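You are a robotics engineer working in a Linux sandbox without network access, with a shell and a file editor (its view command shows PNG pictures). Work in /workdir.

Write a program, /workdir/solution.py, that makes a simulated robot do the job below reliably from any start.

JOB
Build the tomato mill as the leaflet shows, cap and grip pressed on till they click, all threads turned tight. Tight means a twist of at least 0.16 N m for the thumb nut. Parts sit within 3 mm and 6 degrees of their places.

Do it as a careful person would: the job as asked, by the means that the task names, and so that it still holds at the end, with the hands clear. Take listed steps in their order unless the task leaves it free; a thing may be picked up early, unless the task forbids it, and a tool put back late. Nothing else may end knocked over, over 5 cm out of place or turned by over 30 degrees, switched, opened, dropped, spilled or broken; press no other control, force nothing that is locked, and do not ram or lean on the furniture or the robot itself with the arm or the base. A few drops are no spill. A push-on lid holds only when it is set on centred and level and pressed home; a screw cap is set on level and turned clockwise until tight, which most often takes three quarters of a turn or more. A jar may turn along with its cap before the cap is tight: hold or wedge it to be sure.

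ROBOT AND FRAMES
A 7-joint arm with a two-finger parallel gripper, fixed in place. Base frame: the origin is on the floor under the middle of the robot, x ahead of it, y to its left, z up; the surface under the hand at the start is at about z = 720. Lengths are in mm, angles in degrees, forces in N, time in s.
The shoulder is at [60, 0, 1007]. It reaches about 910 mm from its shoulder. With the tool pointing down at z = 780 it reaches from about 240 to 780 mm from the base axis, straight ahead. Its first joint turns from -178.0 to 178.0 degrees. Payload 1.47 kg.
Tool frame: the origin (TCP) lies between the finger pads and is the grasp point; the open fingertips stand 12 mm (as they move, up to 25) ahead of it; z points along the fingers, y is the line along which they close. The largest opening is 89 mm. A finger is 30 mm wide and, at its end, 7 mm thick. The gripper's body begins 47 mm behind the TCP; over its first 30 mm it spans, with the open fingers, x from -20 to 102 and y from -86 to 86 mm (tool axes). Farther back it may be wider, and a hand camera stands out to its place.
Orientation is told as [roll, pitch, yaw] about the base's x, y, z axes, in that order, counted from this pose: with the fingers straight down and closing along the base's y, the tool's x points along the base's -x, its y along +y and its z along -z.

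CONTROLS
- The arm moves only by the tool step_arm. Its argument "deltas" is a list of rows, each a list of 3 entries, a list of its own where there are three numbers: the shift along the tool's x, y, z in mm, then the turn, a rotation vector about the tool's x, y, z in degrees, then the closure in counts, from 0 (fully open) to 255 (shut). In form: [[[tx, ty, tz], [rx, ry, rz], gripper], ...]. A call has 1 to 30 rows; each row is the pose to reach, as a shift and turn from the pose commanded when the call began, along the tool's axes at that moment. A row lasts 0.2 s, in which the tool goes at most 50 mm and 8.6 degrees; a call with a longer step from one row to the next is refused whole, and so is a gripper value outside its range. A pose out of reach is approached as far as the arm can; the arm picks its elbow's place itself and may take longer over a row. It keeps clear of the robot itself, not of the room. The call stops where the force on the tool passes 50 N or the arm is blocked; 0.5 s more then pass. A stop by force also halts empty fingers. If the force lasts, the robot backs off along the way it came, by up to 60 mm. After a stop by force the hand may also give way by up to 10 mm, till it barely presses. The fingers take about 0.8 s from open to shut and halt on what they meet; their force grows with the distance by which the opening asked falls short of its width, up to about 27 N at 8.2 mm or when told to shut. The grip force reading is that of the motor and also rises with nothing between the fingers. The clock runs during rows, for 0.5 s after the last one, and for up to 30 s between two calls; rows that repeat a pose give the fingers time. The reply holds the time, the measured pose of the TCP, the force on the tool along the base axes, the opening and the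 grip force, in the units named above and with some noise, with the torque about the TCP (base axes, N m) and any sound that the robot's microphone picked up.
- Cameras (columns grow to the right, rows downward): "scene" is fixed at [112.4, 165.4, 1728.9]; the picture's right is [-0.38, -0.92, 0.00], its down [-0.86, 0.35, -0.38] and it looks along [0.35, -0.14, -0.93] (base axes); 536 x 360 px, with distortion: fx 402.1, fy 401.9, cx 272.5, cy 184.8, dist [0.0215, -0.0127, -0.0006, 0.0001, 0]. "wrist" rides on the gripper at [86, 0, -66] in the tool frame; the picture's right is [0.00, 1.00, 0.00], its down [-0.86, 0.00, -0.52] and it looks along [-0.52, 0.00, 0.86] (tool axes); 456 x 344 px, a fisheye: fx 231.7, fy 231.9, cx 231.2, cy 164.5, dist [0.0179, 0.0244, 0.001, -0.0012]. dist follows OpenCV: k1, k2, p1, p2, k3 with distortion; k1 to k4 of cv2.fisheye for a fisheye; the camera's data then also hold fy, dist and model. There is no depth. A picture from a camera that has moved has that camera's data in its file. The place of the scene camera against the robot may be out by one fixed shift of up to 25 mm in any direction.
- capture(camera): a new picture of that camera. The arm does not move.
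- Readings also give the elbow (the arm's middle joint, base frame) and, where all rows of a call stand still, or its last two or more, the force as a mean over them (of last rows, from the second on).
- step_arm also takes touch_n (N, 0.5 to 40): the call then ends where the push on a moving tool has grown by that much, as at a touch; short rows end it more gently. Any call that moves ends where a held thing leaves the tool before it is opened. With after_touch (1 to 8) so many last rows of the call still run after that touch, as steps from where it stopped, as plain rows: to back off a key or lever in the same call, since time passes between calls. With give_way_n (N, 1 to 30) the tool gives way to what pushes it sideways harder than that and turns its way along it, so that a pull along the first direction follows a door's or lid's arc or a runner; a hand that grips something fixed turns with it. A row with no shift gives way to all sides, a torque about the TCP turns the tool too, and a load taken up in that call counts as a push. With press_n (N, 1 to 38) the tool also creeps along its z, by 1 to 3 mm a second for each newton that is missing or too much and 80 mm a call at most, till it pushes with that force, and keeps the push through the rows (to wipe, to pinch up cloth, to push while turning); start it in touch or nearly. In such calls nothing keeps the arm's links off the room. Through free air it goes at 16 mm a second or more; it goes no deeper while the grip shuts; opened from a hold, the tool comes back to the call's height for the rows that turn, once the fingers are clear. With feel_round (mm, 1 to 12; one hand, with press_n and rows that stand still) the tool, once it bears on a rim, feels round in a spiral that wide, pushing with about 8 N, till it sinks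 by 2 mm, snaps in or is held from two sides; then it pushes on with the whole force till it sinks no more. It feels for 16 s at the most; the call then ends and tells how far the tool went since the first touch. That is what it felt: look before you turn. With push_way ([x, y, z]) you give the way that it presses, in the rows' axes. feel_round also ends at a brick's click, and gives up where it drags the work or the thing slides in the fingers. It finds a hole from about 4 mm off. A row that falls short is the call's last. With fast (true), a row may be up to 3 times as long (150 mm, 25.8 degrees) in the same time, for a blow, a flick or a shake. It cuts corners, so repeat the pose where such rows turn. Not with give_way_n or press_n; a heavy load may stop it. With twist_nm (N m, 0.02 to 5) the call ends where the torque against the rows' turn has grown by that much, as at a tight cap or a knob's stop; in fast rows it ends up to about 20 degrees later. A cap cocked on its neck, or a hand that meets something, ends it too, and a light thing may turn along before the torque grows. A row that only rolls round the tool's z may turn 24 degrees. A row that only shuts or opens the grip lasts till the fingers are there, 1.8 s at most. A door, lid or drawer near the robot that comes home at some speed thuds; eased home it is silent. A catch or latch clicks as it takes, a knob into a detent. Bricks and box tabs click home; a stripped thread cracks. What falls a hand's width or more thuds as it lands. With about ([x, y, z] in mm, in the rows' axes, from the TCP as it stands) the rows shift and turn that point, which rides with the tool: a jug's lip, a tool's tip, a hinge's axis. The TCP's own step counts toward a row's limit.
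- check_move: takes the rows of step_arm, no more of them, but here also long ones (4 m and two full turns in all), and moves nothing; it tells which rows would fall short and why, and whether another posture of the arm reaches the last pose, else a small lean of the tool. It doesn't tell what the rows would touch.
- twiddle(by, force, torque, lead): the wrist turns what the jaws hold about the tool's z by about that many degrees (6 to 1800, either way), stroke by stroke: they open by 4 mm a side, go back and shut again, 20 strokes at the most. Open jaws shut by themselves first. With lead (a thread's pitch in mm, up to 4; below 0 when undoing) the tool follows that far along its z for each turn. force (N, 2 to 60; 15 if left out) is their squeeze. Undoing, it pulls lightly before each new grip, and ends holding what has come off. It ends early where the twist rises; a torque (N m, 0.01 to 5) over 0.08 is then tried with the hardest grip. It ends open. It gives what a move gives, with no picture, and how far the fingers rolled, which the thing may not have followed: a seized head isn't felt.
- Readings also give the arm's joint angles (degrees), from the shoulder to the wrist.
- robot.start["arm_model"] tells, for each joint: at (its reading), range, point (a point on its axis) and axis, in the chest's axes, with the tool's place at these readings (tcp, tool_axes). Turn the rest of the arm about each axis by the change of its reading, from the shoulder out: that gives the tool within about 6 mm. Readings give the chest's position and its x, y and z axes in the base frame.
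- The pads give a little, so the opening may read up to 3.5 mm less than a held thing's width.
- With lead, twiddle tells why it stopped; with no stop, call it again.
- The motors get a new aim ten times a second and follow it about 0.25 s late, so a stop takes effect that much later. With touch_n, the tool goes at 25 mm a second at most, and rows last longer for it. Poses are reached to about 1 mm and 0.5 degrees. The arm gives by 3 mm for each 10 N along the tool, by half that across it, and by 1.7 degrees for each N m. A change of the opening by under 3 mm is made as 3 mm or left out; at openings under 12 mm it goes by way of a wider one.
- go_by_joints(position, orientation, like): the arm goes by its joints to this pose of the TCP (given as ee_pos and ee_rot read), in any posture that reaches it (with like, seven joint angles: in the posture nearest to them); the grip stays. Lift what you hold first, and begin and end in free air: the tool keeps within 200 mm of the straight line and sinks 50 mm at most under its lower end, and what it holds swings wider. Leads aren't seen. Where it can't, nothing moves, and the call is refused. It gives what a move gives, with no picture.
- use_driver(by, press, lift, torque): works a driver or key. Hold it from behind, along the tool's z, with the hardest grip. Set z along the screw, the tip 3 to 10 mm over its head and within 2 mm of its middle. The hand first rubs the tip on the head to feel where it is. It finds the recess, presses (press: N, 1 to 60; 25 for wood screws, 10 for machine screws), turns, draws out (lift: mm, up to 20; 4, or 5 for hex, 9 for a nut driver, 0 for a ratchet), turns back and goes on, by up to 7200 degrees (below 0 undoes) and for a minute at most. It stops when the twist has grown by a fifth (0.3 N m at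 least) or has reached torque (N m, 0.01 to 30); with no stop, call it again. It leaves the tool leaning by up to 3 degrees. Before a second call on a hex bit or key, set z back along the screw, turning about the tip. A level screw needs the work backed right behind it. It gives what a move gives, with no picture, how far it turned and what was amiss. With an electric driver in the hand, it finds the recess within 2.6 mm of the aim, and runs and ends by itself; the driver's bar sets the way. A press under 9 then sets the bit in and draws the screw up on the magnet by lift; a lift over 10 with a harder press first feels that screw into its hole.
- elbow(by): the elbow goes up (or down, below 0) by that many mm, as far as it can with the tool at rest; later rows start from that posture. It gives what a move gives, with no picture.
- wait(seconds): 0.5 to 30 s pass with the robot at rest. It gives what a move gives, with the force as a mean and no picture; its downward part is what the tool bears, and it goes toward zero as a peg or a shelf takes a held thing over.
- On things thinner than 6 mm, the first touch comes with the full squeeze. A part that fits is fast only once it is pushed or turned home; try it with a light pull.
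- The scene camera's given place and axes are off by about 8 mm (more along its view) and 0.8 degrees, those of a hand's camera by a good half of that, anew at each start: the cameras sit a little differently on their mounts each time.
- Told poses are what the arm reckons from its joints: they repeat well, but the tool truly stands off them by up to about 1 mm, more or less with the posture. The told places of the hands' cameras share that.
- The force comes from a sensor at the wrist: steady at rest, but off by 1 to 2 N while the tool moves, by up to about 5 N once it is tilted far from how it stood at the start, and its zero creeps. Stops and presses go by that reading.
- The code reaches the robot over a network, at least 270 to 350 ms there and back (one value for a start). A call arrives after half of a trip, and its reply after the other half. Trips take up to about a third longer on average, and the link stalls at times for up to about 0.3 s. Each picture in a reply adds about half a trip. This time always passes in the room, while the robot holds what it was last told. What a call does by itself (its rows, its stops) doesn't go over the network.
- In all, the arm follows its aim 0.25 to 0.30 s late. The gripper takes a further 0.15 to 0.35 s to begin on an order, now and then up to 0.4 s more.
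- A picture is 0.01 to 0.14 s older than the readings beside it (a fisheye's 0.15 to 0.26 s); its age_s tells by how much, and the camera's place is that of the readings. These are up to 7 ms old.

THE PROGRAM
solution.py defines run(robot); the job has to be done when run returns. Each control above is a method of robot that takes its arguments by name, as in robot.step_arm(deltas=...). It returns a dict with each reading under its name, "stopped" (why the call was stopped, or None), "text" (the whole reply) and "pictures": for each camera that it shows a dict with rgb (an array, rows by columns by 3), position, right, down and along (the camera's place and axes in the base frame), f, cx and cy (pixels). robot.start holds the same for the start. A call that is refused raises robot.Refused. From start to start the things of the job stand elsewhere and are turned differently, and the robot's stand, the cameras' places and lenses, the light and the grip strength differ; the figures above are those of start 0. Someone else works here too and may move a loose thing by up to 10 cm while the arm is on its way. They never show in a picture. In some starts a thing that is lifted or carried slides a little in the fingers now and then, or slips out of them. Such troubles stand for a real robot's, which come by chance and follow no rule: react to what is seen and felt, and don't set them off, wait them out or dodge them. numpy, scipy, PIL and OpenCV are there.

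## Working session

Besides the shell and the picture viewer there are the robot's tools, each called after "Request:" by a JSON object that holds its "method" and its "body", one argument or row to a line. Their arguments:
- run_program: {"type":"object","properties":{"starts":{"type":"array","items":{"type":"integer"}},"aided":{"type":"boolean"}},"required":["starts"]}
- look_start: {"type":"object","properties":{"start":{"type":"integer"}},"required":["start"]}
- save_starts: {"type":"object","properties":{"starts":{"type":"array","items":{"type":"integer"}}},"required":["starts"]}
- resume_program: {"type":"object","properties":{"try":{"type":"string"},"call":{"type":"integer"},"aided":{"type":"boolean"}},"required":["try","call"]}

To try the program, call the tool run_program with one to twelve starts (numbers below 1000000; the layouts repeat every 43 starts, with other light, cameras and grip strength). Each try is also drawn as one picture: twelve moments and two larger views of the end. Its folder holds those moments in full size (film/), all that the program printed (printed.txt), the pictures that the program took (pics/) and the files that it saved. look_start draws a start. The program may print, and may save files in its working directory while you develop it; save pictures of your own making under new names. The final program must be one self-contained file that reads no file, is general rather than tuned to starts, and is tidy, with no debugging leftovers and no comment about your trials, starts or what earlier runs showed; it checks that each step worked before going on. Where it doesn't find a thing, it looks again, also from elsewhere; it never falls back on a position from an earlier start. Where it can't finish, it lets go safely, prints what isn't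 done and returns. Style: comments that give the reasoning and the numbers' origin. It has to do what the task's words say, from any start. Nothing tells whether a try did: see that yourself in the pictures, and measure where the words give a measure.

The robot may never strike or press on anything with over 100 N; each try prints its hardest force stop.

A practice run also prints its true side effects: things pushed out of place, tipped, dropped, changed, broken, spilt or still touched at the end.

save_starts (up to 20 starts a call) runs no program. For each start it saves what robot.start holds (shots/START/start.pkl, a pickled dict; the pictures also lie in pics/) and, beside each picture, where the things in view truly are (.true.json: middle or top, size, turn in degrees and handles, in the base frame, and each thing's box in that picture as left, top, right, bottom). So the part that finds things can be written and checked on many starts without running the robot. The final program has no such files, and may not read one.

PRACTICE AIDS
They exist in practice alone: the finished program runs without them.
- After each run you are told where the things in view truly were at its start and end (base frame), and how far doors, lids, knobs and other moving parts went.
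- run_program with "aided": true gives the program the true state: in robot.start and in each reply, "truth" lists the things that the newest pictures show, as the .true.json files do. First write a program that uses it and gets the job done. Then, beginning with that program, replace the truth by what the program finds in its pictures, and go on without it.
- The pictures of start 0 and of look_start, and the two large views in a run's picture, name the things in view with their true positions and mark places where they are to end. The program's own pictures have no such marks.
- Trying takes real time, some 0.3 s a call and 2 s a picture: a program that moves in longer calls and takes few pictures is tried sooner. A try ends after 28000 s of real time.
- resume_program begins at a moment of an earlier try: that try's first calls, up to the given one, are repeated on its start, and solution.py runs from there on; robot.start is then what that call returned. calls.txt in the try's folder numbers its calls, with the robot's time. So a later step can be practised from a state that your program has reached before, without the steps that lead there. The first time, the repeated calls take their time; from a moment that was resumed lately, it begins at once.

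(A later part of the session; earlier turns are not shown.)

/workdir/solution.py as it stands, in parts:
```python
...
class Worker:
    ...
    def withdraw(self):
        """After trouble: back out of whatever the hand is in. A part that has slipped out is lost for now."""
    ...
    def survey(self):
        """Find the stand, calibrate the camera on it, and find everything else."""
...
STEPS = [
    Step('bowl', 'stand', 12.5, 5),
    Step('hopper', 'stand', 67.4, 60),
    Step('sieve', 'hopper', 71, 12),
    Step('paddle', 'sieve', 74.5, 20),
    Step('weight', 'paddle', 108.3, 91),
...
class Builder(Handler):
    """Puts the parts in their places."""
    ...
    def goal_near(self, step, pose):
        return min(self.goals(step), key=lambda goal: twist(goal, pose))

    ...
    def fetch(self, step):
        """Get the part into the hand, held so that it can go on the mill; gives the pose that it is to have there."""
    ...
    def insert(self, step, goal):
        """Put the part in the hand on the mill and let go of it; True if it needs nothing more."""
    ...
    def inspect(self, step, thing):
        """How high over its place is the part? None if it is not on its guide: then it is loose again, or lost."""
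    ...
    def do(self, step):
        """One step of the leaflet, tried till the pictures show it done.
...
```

Request:
{"method": "run_program", "body": {
  "starts": [1000,1001,1002,1003,1004,1005,1006,1007,1008,1009,1010,1011],
  "aided": false
}}

```text
start 1000: the program ran to its end; ended at 1431 s after 459 calls; force stops 0; side effects: none; picture: runs/035_start1000/film.png
truly, at the start (base frame, mm): mill stand middle [342.0, 366.0, 808.0], turned 74.0 degrees; catch bowl middle [261.0, 580.0, 755.0], turned -44.0 degrees; red hopper middle [99.0, 507.0, 762.0], turned -44.0 degrees; sieve disc middle [163.0, 689.0, 741.0], turned -44.0 degrees; mill paddle middle [616.0, 83.0, 792.0], turned -41.0 degrees; press weight middle [584.0, 190.0, 738.0], turned -90.0 degrees; orange sleeve middle [689.0, 162.0, 740.0], turned 33.0 degrees; orange sleeve middle [491.0, 221.0, 740.0], turned 109.0 degrees; bridge bar middle [464.0, 31.0, 735.0], turned -41.0 degrees; flanged bush middle [508.0, 163.0, 740.0], turned -111.0 degrees; mill crank middle [501.0, 98.0, 747.0], turned -41.0 degrees; thumb nut middle [524.0, 271.0, 737.0], turned 153.0 degrees; thumb nut middle [551.0, 329.0, 737.0], turned -157.0 degrees; red cap middle [379.0, 133.0, 738.0], turned -112.0 degrees; wooden grip middle [451.0, 257.0, 731.0], turned 126.0 degrees; mill parts board middle [553.0, 132.0, 733.0], turned -41.0 degrees
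truly, at the end (base frame, mm): mill stand middle [342.0, 367.0, 808.0], turned 74.0 degrees; red hopper middle [343.0, 366.0, 820.0], turned -106.0 degrees; sieve disc middle [343.0, 367.0, 802.0], turned -75.0 degrees; mill paddle middle [343.0, 367.0, 856.0], turned -106.0 degrees; press weight middle [344.0, 368.0, 836.0], turned -22.0 degrees; bridge bar middle [342.0, 367.0, 878.0], turned 74.0 degrees; flanged bush middle [343.0, 367.0, 884.0], turned -73.0 degrees; mill crank middle [335.0, 339.0, 911.0], turned -106.0 degrees; thumb nut middle [318.0, 278.0, 890.0], turned -3.0 degrees; thumb nut middle [367.0, 455.0, 890.0], turned 53.0 degrees; red cap middle [344.0, 367.0, 919.0], turned -78.0 degrees; wooden grip middle [327.0, 310.0, 921.0], turned 125.0 degrees; mill parts board middle [553.0, 132.0, 733.0], turned -41.0 degrees; hopper board middle [151.0, 561.0, 725.0], turned -44.0 degrees
The mill is built.

start 1001: the program ran to its end; ended at 1714 s after 578 calls; force stops 0; side effects: none; picture: runs/035_start1001/film.png
truly, at the start (base frame, mm): mill stand middle [378.0, 378.0, 808.0], turned -45.0 degrees; catch bowl middle [318.0, 621.0, 755.0], turned -93.0 degrees; red hopper middle [124.0, 412.0, 762.0], turned -44.0 degrees; sieve disc middle [167.0, 690.0, 741.0], turned -45.0 degrees; mill paddle middle [604.0, 83.0, 792.0], turned -45.0 degrees; press weight middle [570.0, 178.0, 738.0], turned -101.0 degrees; orange sleeve middle [425.0, 247.0, 729.0], turned 32.0 degrees; orange sleeve middle [496.0, 152.0, 740.0], turned -25.0 degrees; bridge bar middle [396.0, 105.0, 735.0], turned 124.0 degrees; flanged bush middle [629.0, 227.0, 740.0], turned -45.0 degrees; mill crank middle [490.0, 104.0,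 747.0], turned -45.0 degrees; thumb nut middle [518.0, 313.0, 733.0], turned -102.0 degrees; thumb nut middle [685.0, 174.0, 737.0], turned -37.0 degrees; red cap middle [581.0, 250.0, 738.0], turned -115.0 degrees; wooden grip middle [513.0, 24.0, 741.0], turned 65.0 degrees; mill parts board middle [543.0, 136.0, 733.0], turned -45.0 degrees
truly, at the end (base frame, mm): mill stand middle [378.0, 378.0, 808.0], turned -45.0 degrees; red hopper middle [379.0, 379.0, 820.0], turned -45.0 degrees; sieve disc middle [379.0, 380.0, 802.0], turned -75.0 degrees; mill paddle middle [379.0, 379.0, 856.0], turned -43.0 degrees; press weight middle [379.0, 379.0, 836.0], turned -63.0 degrees; bridge bar middle [379.0, 378.0, 878.0], turned -45.0 degrees; flanged bush middle [379.0, 379.0, 884.0], turned -34.0 degrees; mill crank middle [400.0, 358.0, 911.0], turned -45.0 degrees; thumb nut middle [313.0, 443.0, 890.0], turned 111.0 degrees; thumb nut middle [443.0, 313.0, 890.0], turned -179.0 degrees; red cap middle [379.0, 379.0, 918.0], turned -94.0 degrees; wooden grip middle [420.0, 337.0, 922.0], turned -64.0 degrees; mill leaflet middle [710.0, 429.0, 853.0], turned -53.0 degrees; mill parts board middle [543.0, 136.0, 733.0], turned -45.0 degrees
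The mill is built.

start 1002: the program ran to its end; ended at 1519 s after 525 calls; force stops 0; side effects: none; picture: runs/035_start1002/film.png
truly, at the start (base frame, mm): mill stand middle [409.0, 334.0, 808.0], turned -124.0 degrees; catch bowl middle [408.0, 613.0, 755.0], turned -165.0 degrees; red hopper middle [198.0, 483.0, 762.0], turned -1.0 degrees; sieve disc middle [278.0, 709.0, 741.0], turned -47.0 degrees; mill paddle middle [696.0, 86.0, 792.0], turned -47.0 degrees; press weight middle [552.0, 173.0, 738.0], turned 105.0 degrees; orange sleeve middle [764.0, 189.0, 740.0], turned -47.0 degrees; orange sleeve middle [642.0, 140.0, 740.0], turned -119.0 degrees; bridge bar middle [606.0, -22.0, 735.0], turned -48.0 degrees; flanged bush middle [707.0, 206.0, 740.0], turned 141.0 degrees; mill crank middle [558.0, 267.0, 737.0], turned -136.0 degrees; thumb nut middle [632.0, 301.0, 737.0], turned 178.0 degrees; thumb nut middle [594.0, 81.0, 737.0], turned 14.0 degrees; red cap middle [601.0, 220.0, 738.0], turned -159.0 degrees; wooden grip middle [416.0, 170.0, 731.0], turned 132.0 degrees; hopper board middle [260.0, 582.0, 725.0], turned -47.0 degrees
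truly, at the end (base frame, mm): mill stand middle [409.0, 334.0, 808.0], turned -124.0 degrees; catch bowl middle [408.0, 335.0, 757.0], turned 177.0 degrees; red hopper middle [408.0, 334.0, 820.0], turned -124.0 degrees; sieve disc middle [410.0, 334.0, 802.0], turned -95.0 degrees; mill paddle middle [410.0, 334.0, 856.0], turned -126.0 degrees; press weight middle [410.0, 335.0, 836.0], turned 138.0 degrees; orange sleeve middle [460.0, 411.0, 863.0], turned -18.0 degrees; orange sleeve middle [358.0, 258.0, 863.0], turned -84.0 degrees; bridge bar middle [409.0, 334.0, 878.0], turned 56.0 degrees; flanged bush middle [410.0, 334.0, 884.0], turned 165.0 degrees; mill crank middle [393.0, 310.0, 911.0], turned -124.0 degrees; thumb nut middle [460.0, 410.0, 890.0], turned 25.0 degrees; thumb nut middle [358.0, 257.0, 890.0], turned -122.0 degrees; red cap middle [410.0, 334.0, 918.0], turned -138.0 degrees; wooden grip middle [377.0, 285.0, 922.0], turned 53.0 degrees; mill parts board middle [638.0, 141.0, 733.0], turned -47.0 degrees
The mill is built.

start 1003: the program ran to its end; ended at 1515 s after 507 calls; force stops 0; side effects: none; picture: runs/035_start1003/film.png
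truly, at the start (base frame, mm): mill stand middle [318.0, 369.0, 808.0], turned 32.0 degrees; catch bowl middle [305.0, 623.0, 755.0], turned -131.0 degrees; red hopper middle [97.0, 500.0, 762.0], turned -75.0 degrees; sieve disc middle [169.0, 709.0, 741.0], turned -47.0 degrees; mill paddle middle [587.0, 134.0, 792.0], turned -45.0 degrees; press weight middle [330.0, 188.0, 736.0], turned 109.0 degrees; orange sleeve middle [493.0, 179.0, 740.0], turned 3.0 degrees; orange sleeve middle [694.0, 215.0, 740.0], turned 86.0 degrees; bridge bar middle [513.0, 86.0, 735.0], turned -49.0 degrees; flanged bush middle [584.0, 258.0, 740.0], turned 27.0 degrees; mill crank middle [463.0, 245.0, 747.0], turned -47.0 degrees; thumb nut middle [502.0, 365.0, 733.0], turned -98.0 degrees; thumb nut middle [390.0, 100.0, 737.0], turned 117.0 degrees; red cap middle [515.0, 254.0, 738.0], turned -67.0 degrees; wooden grip middle [423.0, 206.0, 741.0], turned 147.0 degrees; mill parts board middle [527.0, 187.0, 733.0], turned -45.0 degrees
truly, at the end (base frame, mm): mill stand middle [318.0, 369.0, 808.0], turned 32.0 degrees; catch bowl middle [317.0, 369.0, 757.0], turned -149.0 degrees; red hopper middle [319.0, 369.0, 820.0], turned -148.0 degrees; sieve disc middle [319.0, 370.0, 802.0], turned -62.0 degrees; mill paddle middle [319.0, 370.0, 856.0], turned -150.0 degrees; press weight middle [319.0, 370.0, 836.0], turned 153.0 degrees; bridge bar middle [319.0, 369.0, 878.0], turned 32.0 degrees; flanged bush middle [319.0, 369.0, 884.0], turned 66.0 degrees; mill crank middle [294.0, 355.0, 911.0], turned -150.0 degrees; thumb nut middle [397.0, 417.0, 890.0], turned 83.0 degrees; thumb nut middle [240.0, 321.0, 890.0], turned -11.0 degrees; red cap middle [319.0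, 370.0, 919.0], turned -56.0 degrees; wooden grip middle [268.0, 340.0, 921.0], turned -23.0 degrees; hopper board middle [150.0, 582.0, 725.0], turned -47.0 degrees; mill parts board middle [527.0, 187.0, 733.0], turned -45.0 degrees
The mill is built.

start 1004: the program ran to its end; ended at 1593 s after 525 calls; force stops 0; side effects: none; picture: runs/035_start1004/film.png
truly, at the start (base frame, mm): mill stand middle [461.0, -59.0, 808.0], turned -16.0 degrees; catch bowl middle [551.0, 170.0, 755.0], turned 93.0 degrees; red hopper middle [302.0, 184.0, 762.0], turned -92.0 degrees; sieve disc middle [506.0, 313.0, 741.0], turned -97.0 degrees; mill paddle middle [462.0, -424.0, 792.0], turned -86.0 degrees; press weight middle [491.0, -317.0, 738.0], turned -86.0 degrees; orange sleeve middle [572.0, -230.0, 740.0], turned -44.0 degrees; orange sleeve middle [592.0, -391.0, 740.0], turned 153.0 degrees; bridge bar middle [317.0, -324.0, 735.0], turned 103.0 degrees; flanged bush middle [550.0, -301.0, 740.0], turned -29.0 degrees; mill crank middle [404.0, -295.0, 747.0], turned 10.0 degrees; thumb nut middle [450.0, -201.0, 732.0], turned 172.0 degrees; thumb nut middle [584.0, -446.0, 737.0], turned -176.0 degrees; red cap middle [395.0, -202.0, 732.0], turned -138.0 degrees; wooden grip middle [532.0, -214.0, 741.0], turned 140.0 degrees; mill parts board middle [452.0, -345.0, 733.0], turned -86.0 degrees
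truly, at the end (base frame, mm): mill stand middle [461.0, -59.0, 808.0], turned -16.0 degrees; red hopper middle [461.0, -59.0, 820.0], turned 164.0 degrees; sieve disc middle [460.0, -60.0, 802.0], turned -113.0 degrees; mill paddle middle [460.0, -59.0, 856.0], turned 167.0 degrees; press weight middle [459.0, -59.0, 836.0], turned -44.0 degrees; bridge bar middle [461.0, -59.0, 878.0], turned 164.0 degrees; flanged bush middle [460.0, -59.0, 884.0], turned -16.0 degrees; mill crank middle [431.0, -52.0, 911.0], turned 165.0 degrees; thumb nut middle [373.0, -34.0, 890.0], turned 85.0 degrees; thumb nut middle [550.0, -83.0, 890.0], turned 34.0 degrees; red cap middle [460.0, -59.0, 918.0], turned -68.0 degrees; wooden grip middle [403.0, -44.0, 922.0], turned 7.0 degrees; hopper board middle [426.0, 235.0, 725.0], turned -92.0 degrees; mill parts board middle [452.0, -345.0, 733.0], turned -86.0 degrees
The mill is built.

start 1005: the program ran to its end; ended at 1459 s after 502 calls; force stops 0; side effects: none; picture: runs/035_start1005/film.png
truly, at the start (base frame, mm): mill stand middle [373.0, 374.0, 808.0], turned -110.0 degrees; catch bowl middle [316.0, 635.0, 755.0], turned -57.0 degrees; red hopper middle [132.0, 500.0, 762.0], turned -53.0 degrees; sieve disc middle [213.0, 716.0, 741.0], turned -44.0 degrees; mill paddle middle [658.0, 134.0, 792.0], turned -42.0 degrees; press weight middle [557.0, 221.0, 738.0], turned -137.0 degrees; orange sleeve middle [731.0, 254.0, 740.0], turned -75.0 degrees; orange sleeve middle [433.0, 238.0, 729.0], turned -133.0 degrees; bridge bar middle [505.0, 84.0, 735.0], turned -42.0 degrees; flanged bush middle [640.0, 286.0, 740.0], turned 175.0 degrees; mill crank middle [554.0, 124.0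, 747.0], turned 128.0 degrees; thumb nut middle [555.0, 311.0, 737.0], turned -21.0 degrees; thumb nut middle [761.0, 203.0, 737.0], turned -132.0 degrees; red cap middle [422.0, 188.0, 738.0], turned -31.0 degrees; wooden grip middle [475.0, 248.0, 741.0], turned 167.0 degrees; mill parts board middle [595.0, 184.0, 733.0], turned -42.0 degrees
truly, at the end (base frame, mm): mill stand middle [374.0, 374.0, 808.0], turned -110.0 degrees; red hopper middle [374.0, 375.0, 820.0], turned -110.0 degrees; sieve disc middle [374.0, 374.0, 802.0], turned 72.0 degrees; mill paddle middle [374.0, 374.0, 856.0], turned -110.0 degrees; press weight middle [374.0, 374.0, 836.0], turned -128.0 degrees; bridge bar middle [374.0, 374.0, 878.0], turned 70.0 degrees; flanged bush middle [374.0, 374.0, 884.0], turned -161.0 degrees; mill crank middle [364.0, 346.0, 911.0], turned -110.0 degrees; thumb nut middle [343.0, 288.0, 890.0], turned 174.0 degrees; thumb nut middle [404.0, 461.0, 890.0], turned -67.0 degrees; red cap middle [374.0, 374.0, 919.0], turned 2.0 degrees; wooden grip middle [354.0, 318.0, 921.0], turned -5.0 degrees; mill parts board middle [595.0, 184.0, 733.0], turned -42.0 degrees; hopper board middle [201.0, 589.0, 725.0], turned -44.0 degrees
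The mill is built.

start 1006: the program ran to its end; ended at 1476 s after 495 calls; force stops 0; side effects: none; picture: runs/035_start1006/film.png
truly, at the start (base frame, mm): mill stand middle [448.0, -54.0, 808.0], turned 89.0 degrees; catch bowl middle [628.0, 160.0, 753.0], turned 82.0 degrees; red hopper middle [338.0, 202.0, 762.0], turned -100.0 degrees; sieve disc middle [555.0, 320.0, 741.0], turned -90.0 degrees; mill paddle middle [460.0, -420.0, 792.0], turned -90.0 degrees; press weight middle [495.0, -315.0, 738.0], turned -90.0 degrees; orange sleeve middle [537.0, -384.0, 740.0], turned 161.0 degrees; orange sleeve middle [521.0, -218.0, 740.0], turned -38.0 degrees; bridge bar middle [310.0, -239.0, 735.0], turned 105.0 degrees; flanged bush middle [580.0, -337.0, 740.0], turned -90.0 degrees; mill crank middle [395.0, -324.0, 747.0], turned -90.0 degrees; thumb nut middle [440.0, -302.0, 737.0], turned -24.0 degrees; thumb nut middle [547.0, -452.0, 737.0], turned -143.0 degrees; red cap middle [462.0, -214.0, 738.0], turned 127.0 degrees; wooden grip middle [377.0, -427.0, 741.0], turned -139.0 degrees; hopper board middle [455.0, 240.0, 725.0], turned -90.0 degrees
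truly, at the end (base frame, mm): mill stand middle [448.0, -54.0, 808.0], turned 89.0 degrees; catch bowl middle [447.0, -55.0, 757.0], turned 147.0 degrees; red hopper middle [448.0, -54.0, 820.0], turned -91.0 degrees; sieve disc middle [449.0, -55.0, 802.0], turned -122.0 degrees; mill paddle middle [449.0, -55.0, 856.0], turned 90.0 degrees; press weight middle [449.0, -55.0, 836.0], turned -56.0 degrees; bridge bar middle [449.0, -54.0, 878.0], turned 89.0 degrees; flanged bush middle [449.0, -54.0, 884.0], turned -92.0 degrees; mill crank middle [450.0, -25.0, 911.0], turned 88.0 degrees; thumb nut middle [447.0, -146.0, 890.0], turned -167.0 degrees; thumb nut middle [450.0, 38.0, 890.0], turned 84.0 degrees; red cap middle [449.0, -55.0, 918.0], turned 155.0 degrees; wooden grip middle [451.0, 4.0, 922.0], turned 33.0 degrees; hopper board middle [455.0, 240.0, 725.0], turned -90.0 degrees
The mill is built.

start 1007: the program ran to its end; ended at 834 s after 205 calls; force stops 0; side effects: none; picture: runs/035_start1007/film.png
truly, at the start (base frame, mm): mill stand middle [250.0, 435.0, 808.0], turned -129.0 degrees; catch bowl middle [226.0, 670.0, 755.0], turned -46.0 degrees; red hopper middle [39.0, 580.0, 762.0], turned 95.0 degrees; sieve disc middle [143.0, 778.0, 741.0], turned -46.0 degrees; mill paddle middle [545.0, 174.0, 792.0], turned -39.0 degrees; press weight middle [427.0, 170.0, 738.0], turned -64.0 degrees; orange sleeve middle [397.0, 290.0, 740.0], turned 83.0 degrees; orange sleeve middle [502.0, 267.0, 740.0], turned 40.0 degrees; bridge bar middle [395.0, 116.0, 735.0], turned -39.0 degrees; flanged bush middle [455.0, 222.0, 740.0], turned -121.0 degrees; mill crank middle [331.0, 259.0, 746.0], turned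 -16.0 degrees; thumb nut middle [635.0, 269.0, 737.0], turned -74.0 degrees; thumb nut middle [612.0, 220.0, 737.0], turned 60.0 degrees; red cap middle [540.0, 306.0, 738.0], turned 141.0 degrees; wooden grip middle [422.0, 259.0, 741.0], turned -138.0 degrees; mill parts board middle [480.0, 221.0, 733.0], turned -39.0 degrees
truly, at the end (base frame, mm): mill stand middle [250.0, 435.0, 808.0], turned -129.0 degrees; catch bowl middle [251.0, 435.0, 757.0], turned -74.0 degrees; red hopper middle [272.0, 446.0, 830.0], turned 62.0 degrees; sieve disc middle [143.0, 778.0, 741.0], turned -46.0 degrees; mill paddle middle [545.0, 174.0, 792.0], turned -39.0 degrees; press weight middle [427.0, 170.0, 738.0], turned -64.0 degrees; orange sleeve middle [397.0, 290.0, 740.0], turned 83.0 degrees; orange sleeve middle [502.0, 267.0, 740.0], turned 40.0 degrees; bridge bar middle [395.0, 116.0, 735.0], turned -39.0 degrees; flanged bush middle [455.0, 222.0, 740.0], turned -121.0 degrees; mill crank middle [331.0, 259.0, 746.0], turned -16.0 degrees; thumb nut middle [635.0, 269.0, 737.0], turned -74.0 degrees; thumb nut middle [612.0, 220.0, 737.0], turned 60.0 degrees; red cap middle [540.0, 306.0, 738.0], turned 141.0 degrees; wooden grip middle [422.0, 259.0, 741.0], turned -138.0 degrees
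Not finished: the hopper is not to be found. Still to be fitted: hopper, sieve, paddle, weight, sleeve, sleeve, bar, bush, nut, nut, crank, cap, grip.

start 1008: the program ran to its end; ended at 1532 s after 507 calls; force stops 0; side effects: none; picture: runs/035_start1008/film.png
truly, at the start (base frame, mm): mill stand middle [485.0, 100.0, 808.0], turned -90.0 degrees; catch bowl middle [611.0, 309.0, 755.0], turned -31.0 degrees; red hopper middle [379.0, 392.0, 762.0], turned 21.0 degrees; sieve disc middle [624.0, 476.0, 741.0], turned -179.0 degrees; mill paddle middle [464.0, -290.0, 792.0], turned -85.0 degrees; press weight middle [490.0, -182.0, 738.0], turned -85.0 degrees; orange sleeve middle [558.0, -196.0, 740.0], turned 25.0 degrees; orange sleeve middle [599.0, -112.0, 740.0], turned 4.0 degrees; bridge bar middle [311.0, -169.0, 735.0], turned 108.0 degrees; flanged bush middle [606.0, -297.0, 740.0], turned 166.0 degrees; mill crank middle [405.0, -190.0, 747.0], turned 175.0 degrees; thumb nut middle [487.0, -62.0, 732.0], turned 10.0 degrees; thumb nut middle [539.0, -253.0, 737.0], turned 101.0 degrees; red cap middle [598.0, -76.0, 738.0], turned -118.0 degrees; wooden grip middle [543.0, -24.0, 731.0], turned -76.0 degrees; mill parts board middle [452.0, -210.0, 733.0], turned -85.0 degrees
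truly, at the end (base frame, mm): mill stand middle [485.0, 100.0, 808.0], turned -90.0 degrees; catch bowl middle [486.0, 99.0, 757.0], turned 15.0 degrees; red hopper middle [486.0, 101.0, 820.0], turned 90.0 degrees; sieve disc middle [486.0, 100.0, 802.0], turned 18.0 degrees; mill paddle middle [485.0, 100.0, 856.0], turned -88.0 degrees; press weight middle [485.0, 100.0, 836.0], turned -52.0 degrees; orange sleeve middle [486.0, 192.0, 863.0], turned 88.0 degrees; bridge bar middle [486.0, 99.0, 878.0], turned -90.0 degrees; flanged bush middle [485.0, 100.0, 884.0], turned -143.0 degrees; mill crank middle [485.0, 71.0, 911.0], turned -90.0 degrees; thumb nut middle [485.0, 192.0, 890.0], turned -65.0 degrees; thumb nut middle [485.0, 8.0, 890.0], turned -45.0 degrees; red cap middle [485.0, 100.0, 918.0], turned -131.0 degrees; wooden grip middle [485.0, 41.0, 922.0], turned -174.0 degrees; mill leaflet middle [769.0, -42.0, 853.0], turned -99.0 degrees; mill parts board middle [452.0, -210.0, 733.0], turned -85.0 degrees
The mill is built.

start 1009: the program ran to its end; ended at 1461 s after 482 calls; force stops 0; side effects: none; picture: runs/035_start1009/film.png
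truly, at the start (base frame, mm): mill stand middle [330.0, 394.0, 808.0], turned -43.0 degrees; catch bowl middle [299.0, 668.0, 752.0], turned -29.0 degrees; red hopper middle [51.0, 478.0, 762.0], turned -70.0 degrees; sieve disc middle [180.0, 778.0, 739.0], turned 49.0 degrees; mill paddle middle [559.0, 64.0, 792.0], turned -72.0 degrees; press weight middle [489.0, 166.0, 738.0], turned -166.0 degrees; orange sleeve middle [556.0, 186.0, 740.0], turned 13.0 degrees; orange sleeve middle [445.0, 196.0, 740.0], turned -133.0 degrees; bridge bar middle [326.0, 168.0, 735.0], turned 116.0 degrees; flanged bush middle [631.0, 148.0, 740.0], turned 151.0 degrees; mill crank middle [439.0, 62.0, 747.0], turned 44.0 degrees; thumb nut middle [536.0, 355.0, 737.0], turned -135.0 degrees; thumb nut middle [670.0, 175.0, 737.0], turned 143.0 degrees; red cap middle [556.0, 294.0, 738.0], turned 48.0 degrees; wooden grip middle [594.0, 266.0, 741.0], turned 4.0 degrees; mill parts board middle [527.0, 187.0, 733.0], turned -45.0 degrees
truly, at the end (base frame, mm): mill stand middle [330.0, 394.0, 808.0], turned -43.0 degrees; red hopper middle [330.0, 393.0, 820.0], turned -43.0 degrees; sieve disc middle [330.0, 394.0, 802.0], turned -146.0 degrees; mill paddle middle [331.0, 393.0, 856.0], turned -41.0 degrees; press weight middle [331.0, 394.0, 836.0], turned -136.0 degrees; bridge bar middle [330.0, 394.0, 878.0], turned 137.0 degrees; flanged bush middle [330.0, 393.0, 884.0], turned -143.0 degrees; mill crank middle [352.0, 373.0, 911.0], turned -43.0 degrees; thumb nut middle [262.0, 456.0, 890.0], turned 73.0 degrees; thumb nut middle [397.0, 331.0, 890.0], turned 0.0 degrees; red cap middle [331.0, 393.0, 918.0], turned 74.0 degrees; wooden grip middle [374.0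, 353.0, 922.0], turned -118.0 degrees; mill parts board middle [527.0, 187.0, 733.0], turned -45.0 degrees; mill leaflet middle [624.0, 547.0, 853.0], turned -53.0 degrees
The mill is built.

start 1010: the program ran to its end; ended at 1490 s after 503 calls; force stops 0; side effects: none; picture: runs/035_start1010/film.png
truly, at the start (base frame, mm): mill stand middle [476.0, -48.0, 808.0], turned -89.0 degrees; catch bowl middle [552.0, 148.0, 755.0], turned 14.0 degrees; red hopper middle [378.0, 226.0, 762.0], turned -85.0 degrees; sieve disc middle [545.0, 320.0, 741.0], turned -85.0 degrees; mill paddle middle [420.0, -452.0, 792.0], turned 56.0 degrees; press weight middle [513.0, -313.0, 738.0], turned 6.0 degrees; orange sleeve middle [559.0, -375.0, 740.0], turned 46.0 degrees; orange sleeve middle [567.0, -246.0, 740.0], turned 55.0 degrees; bridge bar middle [317.0, -362.0, 735.0], turned -93.0 degrees; flanged bush middle [436.0, -333.0, 740.0], turned -116.0 degrees; mill crank middle [384.0, -220.0, 747.0], turned -69.0 degrees; thumb nut middle [483.0, -207.0, 737.0], turned -162.0 degrees; thumb nut middle [580.0, -450.0, 737.0], turned 180.0 degrees; red cap middle [525.0, -414.0, 738.0], turned -103.0 degrees; wooden grip middle [599.0, -306.0, 741.0], turned -170.0 degrees; mill parts board middle [455.0, -340.0, 733.0], turned -90.0 degrees
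truly, at the end (base frame, mm): mill stand middle [476.0, -48.0, 808.0], turned -89.0 degrees; catch bowl middle [476.0, -48.0, 757.0], turned 73.0 degrees; red hopper middle [476.0, -48.0, 820.0], turned -89.0 degrees; sieve disc middle [478.0, -48.0, 802.0], turned -115.0 degrees; mill paddle middle [477.0, -48.0, 856.0], turned 88.0 degrees; press weight middle [478.0, -48.0, 836.0], turned 64.0 degrees; orange sleeve middle [475.0, 44.0, 863.0], turned 90.0 degrees; bridge bar middle [477.0, -48.0, 878.0], turned -89.0 degrees; flanged bush middle [477.0, -48.0, 884.0], turned -73.0 degrees; mill crank middle [477.0, -18.0, 911.0], turned 90.0 degrees; thumb nut middle [475.0, 44.0, 890.0], turned 53.0 degrees; thumb nut middle [478.0, -140.0, 890.0], turned 41.0 degrees; red cap middle [477.0, -48.0, 918.0], turned -74.0 degrees; wooden grip middle [477.0, 11.0, 922.0], turned 155.0 degrees; hopper board middle [452.0, 232.0, 725.0], turned -85.0 degrees; mill leaflet middle [775.0, -216.0, 853.0], turned -87.0 degrees
The mill is built.

start 1011: the program ran to its end; ended at 1693 s after 569 calls; force stops 0; side effects: none; picture: runs/035_start1011/film.png
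truly, at the start (base frame, mm): mill stand middle [379.0, 415.0, 808.0], turned 36.0 degrees; catch bowl middle [301.0, 612.0, 755.0], turned -42.0 degrees; red hopper middle [140.0, 501.0, 762.0], turned 38.0 degrees; sieve disc middle [199.0, 717.0, 741.0], turned -42.0 degrees; mill paddle middle [652.0, 95.0, 793.0], turned -96.0 degrees; press weight middle [608.0, 233.0, 738.0], turned -45.0 degrees; orange sleeve middle [537.0, 257.0, 740.0], turned -20.0 degrees; orange sleeve middle [515.0, 161.0, 740.0], turned -132.0 degrees; bridge bar middle [502.0, 92.0, 735.0], turned -45.0 degrees; flanged bush middle [619.0, 383.0, 740.0], turned 46.0 degrees; mill crank middle [448.0, 227.0, 747.0], turned -11.0 degrees; thumb nut middle [556.0, 349.0, 732.0], turned -24.0 degrees; thumb nut middle [780.0, 219.0, 737.0], turned -36.0 degrees; red cap middle [367.0, 147.0, 728.0], turned -11.0 degrees; wooden grip middle [722.0, 184.0, 741.0], turned 10.0 degrees; mill parts board middle [598.0, 188.0, 733.0], turned -45.0 degrees
truly, at the end (base frame, mm): mill stand middle [379.0, 415.0, 808.0], turned 36.0 degrees; catch bowl middle [380.0, 416.0, 757.0], turned -68.0 degrees; red hopper middle [379.0, 415.0, 820.0], turned 36.0 degrees; sieve disc middle [379.0, 416.0, 802.0], turned 98.0 degrees; mill paddle middle [379.0, 416.0, 856.0], turned -143.0 degrees; press weight middle [379.0, 416.0, 836.0], turned -70.0 degrees; orange sleeve middle [305.0, 361.0, 863.0], turned 0.0 degrees; bridge bar middle [380.0, 416.0, 878.0], turned 36.0 degrees; flanged bush middle [379.0, 416.0, 884.0], turned 66.0 degrees; mill crank middle [355.0, 399.0, 912.0], turned -145.0 degrees; thumb nut middle [454.0, 469.0, 890.0], turned -54.0 degrees; thumb nut middle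 [305.0, 362.0, 890.0], turned 38.0 degrees; red cap middle [379.0, 416.0, 918.0], turned -89.0 degrees; wooden grip middle [331.0, 382.0, 922.0], turned -106.0 degrees; hopper board middle [192.0, 589.0, 725.0], turned -42.0 degrees
The mill is built.
```

View /workdir/runs/035_start1007/film.png

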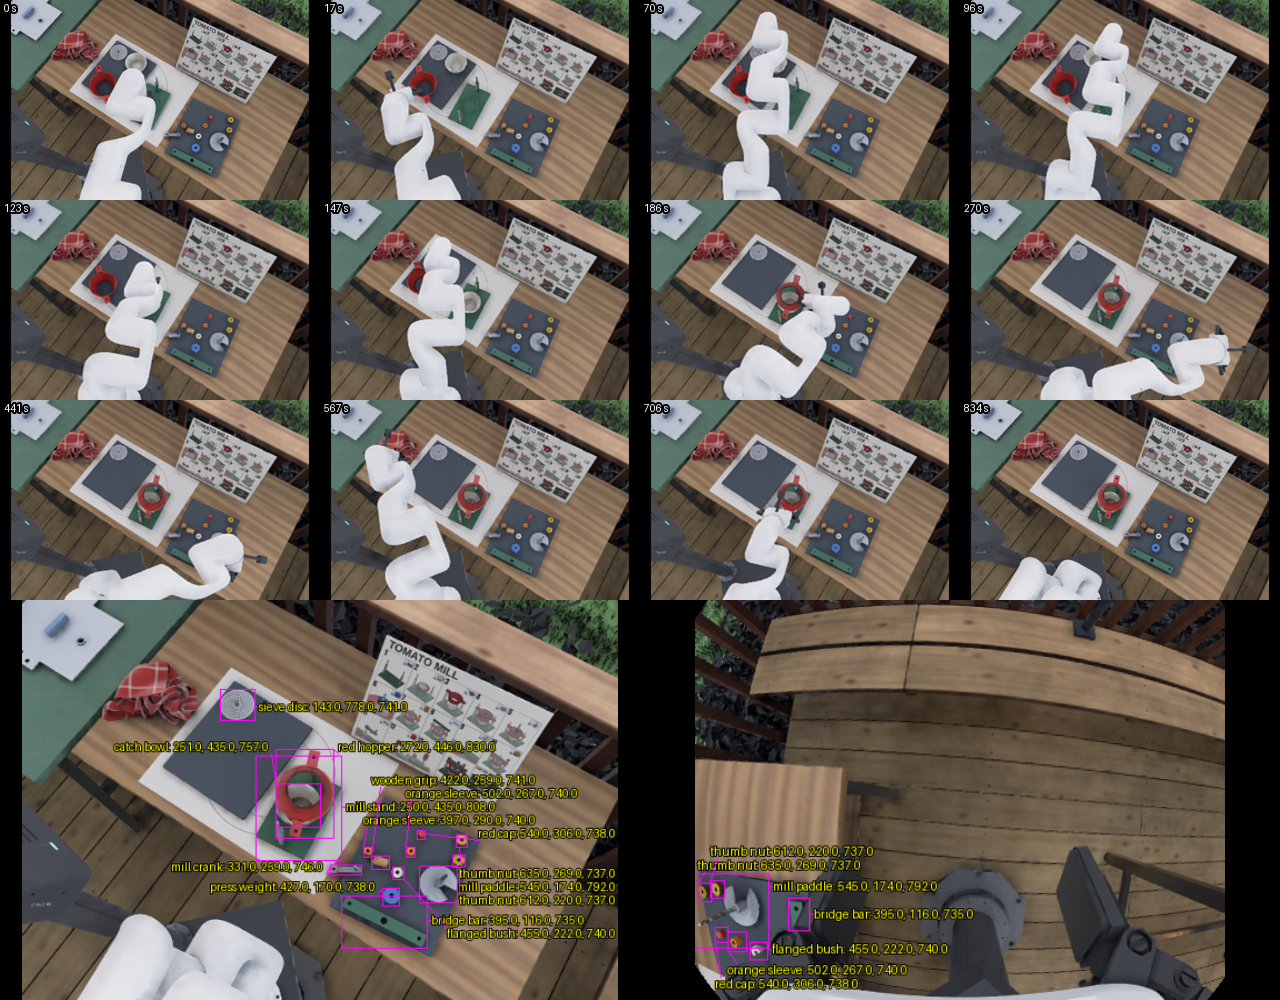

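```bash
cd /workdir/runs/035_start1007; ls; ls pics/*png | xargs -n1 basename | tr '\n' ' '; sed -n 40,130p calls.txt | tr '\n' ';'
```

```text
calls.txt
film
film.png
pics
printed.txt
solution.py
000_scene.png 000_wrist.png 005_wrist.png 007_wrist.png 010_wrist.png 012_wrist.png 015_wrist.png 018_wrist.png 020_wrist.png 023_wrist.png 027_wrist.png 030_wrist.png 034_wrist.png 043_wrist.png 046_wrist.png 056_wrist.png 059_wrist.png 061_wrist.png 064_wrist.png 068_wrist.png 075_wrist.png 078_wrist.png 080_wrist.png 095_wrist.png 098_wrist.png 101_wrist.png 103_wrist.png 105_wrist.png 107_wrist.png 109_wrist.png 114_wrist.png 116_wrist.png 119_wrist.png 121_wrist.png 123_wrist.png 125_wrist.png 127_wrist.png 132_wrist.png 134_wrist.png 138_wrist.png 140_wrist.png 142_wrist.png 144_wrist.png 149_wrist.png 153_wrist.png 155_wrist.png 158_wrist.png 160_wrist.png 162_wrist.png 164_wrist.png 166_wrist.png 170_wrist.png 172_wrist.png 174_wrist.png 176_wrist.png 178_wrist.png 182_wrist.png 184_wrist.png 187_wrist.png 189_wrist.png 191_wrist.png 193_wrist.png 195_wrist.png 200_wrist.png 202_wrist.png 204_wrist.png 207_wrist.png 210_wrist.png 213_wrist.png 215_wrist.png 217_wrist.png 222_wrist.png 226_wrist.png 228_wrist.png 230_wrist.png 233_wrist.png 235_wrist.png 237_wrist.png 239_wrist.png 40 113.7 s step_arm;41 115.8 s step_arm;42 118.5 s go_by_joints;43 118.8 s capture;44 122.6 s go_by_joints;45 122.9 s capture;46 126.3 s go_by_joints;47 126.7 s capture;48 130.4 s go_by_joints;49 130.7 s capture;50 135.3 s step_arm;51 138.3 s go_by_joints;52 138.6 s capture;53 140.1 s step_arm;54 143.6 s step_arm;55 145.2 s step_arm;56 147.1 s step_arm;57 149.4 s go_by_joints;58 149.8 s capture;59 155.0 s go_by_joints;60 155.4 s capture;61 159.7 s go_by_joints;62 160.1 s capture;63 163.5 s step_arm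;64 166.2 s step_arm;65 171.2 s step_arm;66 176.3 s step_arm;67 182.4 s step_arm;68 183.7 s step_arm;69 186.0 s step_arm;70 187.8 s step_arm;71 188.9 s step_arm;72 191.0 s step_arm;73 193.3 s go_by_joints;74 193.7 s capture;75 197.4 s go_by_joints;76 197.7 s capture;77 225.5 s go_by_joints;78 225.8 s capture;79 227.8 s go_by_joints;80 228.1 s capture;81 230.9 s go_by_joints;82 231.3 s capture;83 233.3 s go_by_joints;84 233.6 s capture;85 236.4 s go_by_joints;86 236.7 s capture;87 269.6 s go_by_joints;88 272.4 s go_by_joints;89 274.4 s go_by_joints;90 274.7 s capture;91 279.2 s go_by_joints;92 279.5 s capture;93 311.1 s go_by_joints;94 311.4 s capture;95 313.4 s go_by_joints;96 313.8 s capture;97 315.8 s go_by_joints;98 316.2 s capture;99 318.4 s go_by_joints;100 318.7 s capture;101 321.5 s go_by_joints;102 321.8 s capture;103 349.6 s go_by_joints;104 351.5 s go_by_joints;105 353.4 s go_by_joints;106 353.8 s capture;107 358.2 s go_by_joints;108 358.6 s capture;109 390.7 s go_by_joints;110 392.6 s go_by_joints;111 392.9 s capture;112 395.0 s go_by_joints;113 395.3 s capture;114 397.4 s go_by_joints;115 397.7 s capture;116 399.7 s go_by_joints;117 400.0 s capture;118 401.7 s step_arm;119 406.4 s step_arm;120 407.4 s step_arm;121 407.8 s capture;122 440.6 s go_by_joints;123 442.5 s go_by_joints;124 442.9 s capture;125 447.3 s go_by_joints;126 447.6 s capture;127 480.2 s go_by_joints;128 480.5 s capture;129 482.5 s go_by_joints;130 482.8 s capture;
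```

```bash
cd /workdir/runs/035_start1007/pics; python -c "
import cv2,numpy as np
a=[cv2.imread(f'{n:03d}_wrist.png') for n in (68,75,78,80,95,98)]
im=np.vstack([np.hstack(a[:3]),np.hstack(a[3:])])
cv2.imwrite('/workdir/v/a.png',cv2.resize(im,None,fx=1.25,fy=1.25,interpolation=cv2.INTER_CUBIC))
"; cat 080_wrist.json; echo; cat 078_wrist.json; ls ../film
```

```text
{"position": [381.9, 443.6, 1001.9], "right": [0.7162, -0.595, -0.3647], "down": [-0.3797, -0.7707, 0.5117], "along": [-0.5856, -0.2279, -0.7779], "f": 231.7, "cx": 231.2, "cy": 164.5, "fy": 231.9, "dist": [0.0179, 0.0244, 0.001, -0.0012], "model": "fisheye", "age_s": 0.253}
{"position": [376.1, 444.8, 1003.3], "right": [0.7392, -0.5928, -0.3197], "down": [-0.4023, -0.7693, 0.4964], "along": [-0.5402, -0.2383, -0.8071], "f": 231.7, "cx": 231.2, "cy": 164.5, "fy": 231.9, "dist": [0.0179, 0.0244, 0.001, -0.0012], "model": "fisheye", "age_s": 0.236}00_0s.png
01_17s.png
02_70s.png
03_96s.png
04_123s.png
05_147s.png
06_186s.png
07_270s.png
08_441s.png
09_567s.png
10_706s.png
11_834s.png
```

View /workdir/v/a.png

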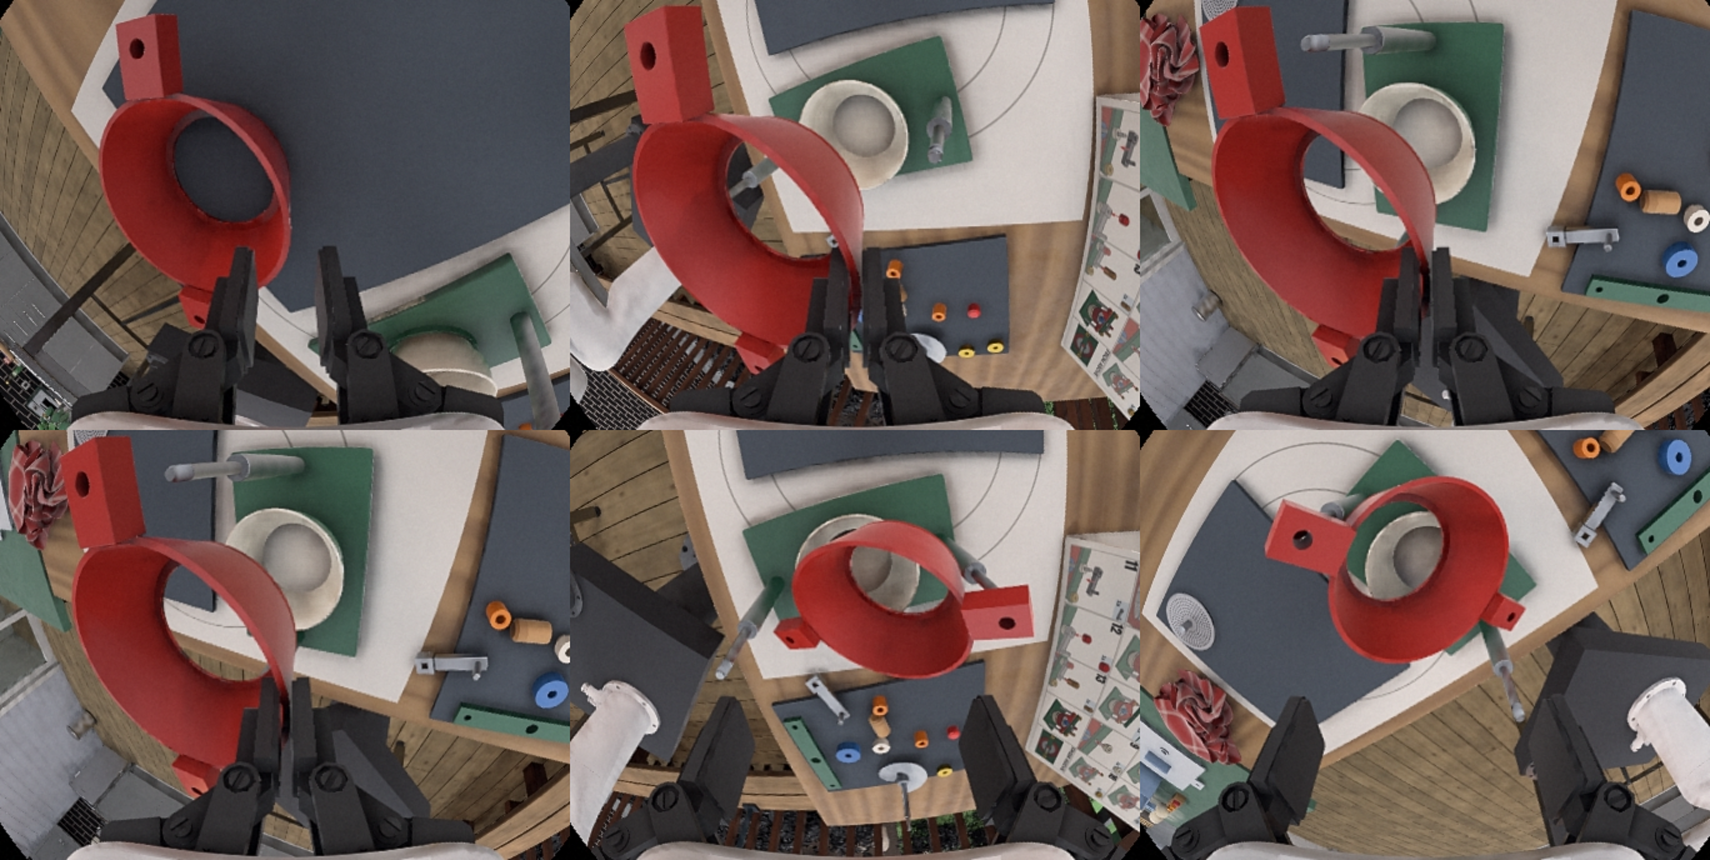

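```bash
cd /workdir/dev; cat mk.py; cat > st_h.py <<'E'
b=Builder(spy); b.survey(); b.do(STEPS[0])
step=STEPS[1]; b.arm.sounds=''
goal=b.fetch(step); thing=b.held
try:
    b.insert(step,b.goal_near(step,goal))
except Trouble: b.withdraw()
if not b.held: b.inspect(step,thing)
E
python mk.py st_h.py; wc /workdir/solution.py
```

```text
"""mk.py [final | RUNDIR MARK 'code']"""
import glob,sys,pickle,base64,zlib
src=''.join(open(f).read() for f in sorted(glob.glob('/workdir/dev/src/*.py')))
if sys.argv[1:]!=['final']:
    R=A=''
    if len(sys.argv)==2: A=open(sys.argv[1]).read()
    elif len(sys.argv)>2:
        d=pickle.load(open('/workdir/runs/%s/dump.pkl'%sys.argv[1],'rb')); m=sys.argv[2]
        s=d['shots'][int(m[1:])]['after'] if m[0]=='p' else d['marks'][int(m)]
        R=base64.b64encode(zlib.compress(pickle.dumps(dict(start=d['start'],state=s,marks=[k for k in d['marks'] or [] if k['n']<=s['n']])))).decode(); A=sys.argv[3]; print('resume at call',s['n'])
    src+='\nRESUME=%r\nAFTER=%r\nHOOKS=%r\n'%(R,A,open('/workdir/dev/hooks.py').read())+open('/workdir/dev/dbg.py').read()
open('/workdir/solution.py','w').write(src); compile(src,'s','exec')
  2039  13634 108320 /workdir/solution.py
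```

Request:
{"method": "run_program", "body": {
  "starts": [1007],
  "aided": true
}}

```text
start 1007: the program ran to its end; ended at 183 s after 71 calls; force stops 0; side effects: none; picture: runs/036_start1007/film.png
truly, at the start (base frame, mm): mill stand middle [250.0, 435.0, 808.0], turned -129.0 degrees; catch bowl middle [226.0, 670.0, 755.0], turned -46.0 degrees; red hopper middle [39.0, 580.0, 762.0], turned 95.0 degrees; sieve disc middle [143.0, 778.0, 741.0], turned -46.0 degrees; mill paddle middle [545.0, 174.0, 792.0], turned -39.0 degrees; press weight middle [427.0, 170.0, 738.0], turned -64.0 degrees; orange sleeve middle [397.0, 290.0, 740.0], turned 83.0 degrees; orange sleeve middle [502.0, 267.0, 740.0], turned 40.0 degrees; bridge bar middle [395.0, 116.0, 735.0], turned -39.0 degrees; flanged bush middle [455.0, 222.0, 740.0], turned -121.0 degrees; mill crank middle [331.0, 259.0, 746.0], turned -16.0 degrees; thumb nut middle [635.0, 269.0, 737.0], turned -74.0 degrees; thumb nut middle [612.0, 220.0, 737.0], turned 60.0 degrees; red cap middle [540.0, 306.0, 738.0], turned 141.0 degrees; wooden grip middle [422.0, 259.0, 741.0], turned -138.0 degrees; mill parts board middle [480.0, 221.0, 733.0], turned -39.0 degrees
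truly, at the end (base frame, mm): mill stand middle [250.0, 435.0, 808.0], turned -129.0 degrees; catch bowl middle [250.0, 436.0, 757.0], turned -75.0 degrees; red hopper middle [250.0, 435.0, 820.0], turned 52.0 degrees; sieve disc middle [143.0, 778.0, 741.0], turned -46.0 degrees; mill paddle middle [545.0, 174.0, 792.0], turned -39.0 degrees; press weight middle [427.0, 170.0, 738.0], turned -64.0 degrees; orange sleeve middle [397.0, 290.0, 740.0], turned 83.0 degrees; orange sleeve middle [502.0, 267.0, 740.0], turned 40.0 degrees; bridge bar middle [395.0, 116.0, 735.0], turned -39.0 degrees; flanged bush middle [455.0, 222.0, 740.0], turned -121.0 degrees; mill crank middle [331.0, 259.0, 746.0], turned -16.0 degrees; thumb nut middle [635.0, 269.0, 737.0], turned -74.0 degrees; thumb nut middle [612.0, 220.0, 737.0], turned 60.0 degrees; red cap middle [540.0, 306.0, 738.0], turned 141.0 degrees; wooden grip middle [422.0, 259.0, 741.0], turned -138.0 degrees; hopper board middle [126.0, 651.0, 725.0], turned -46.0 degrees
```

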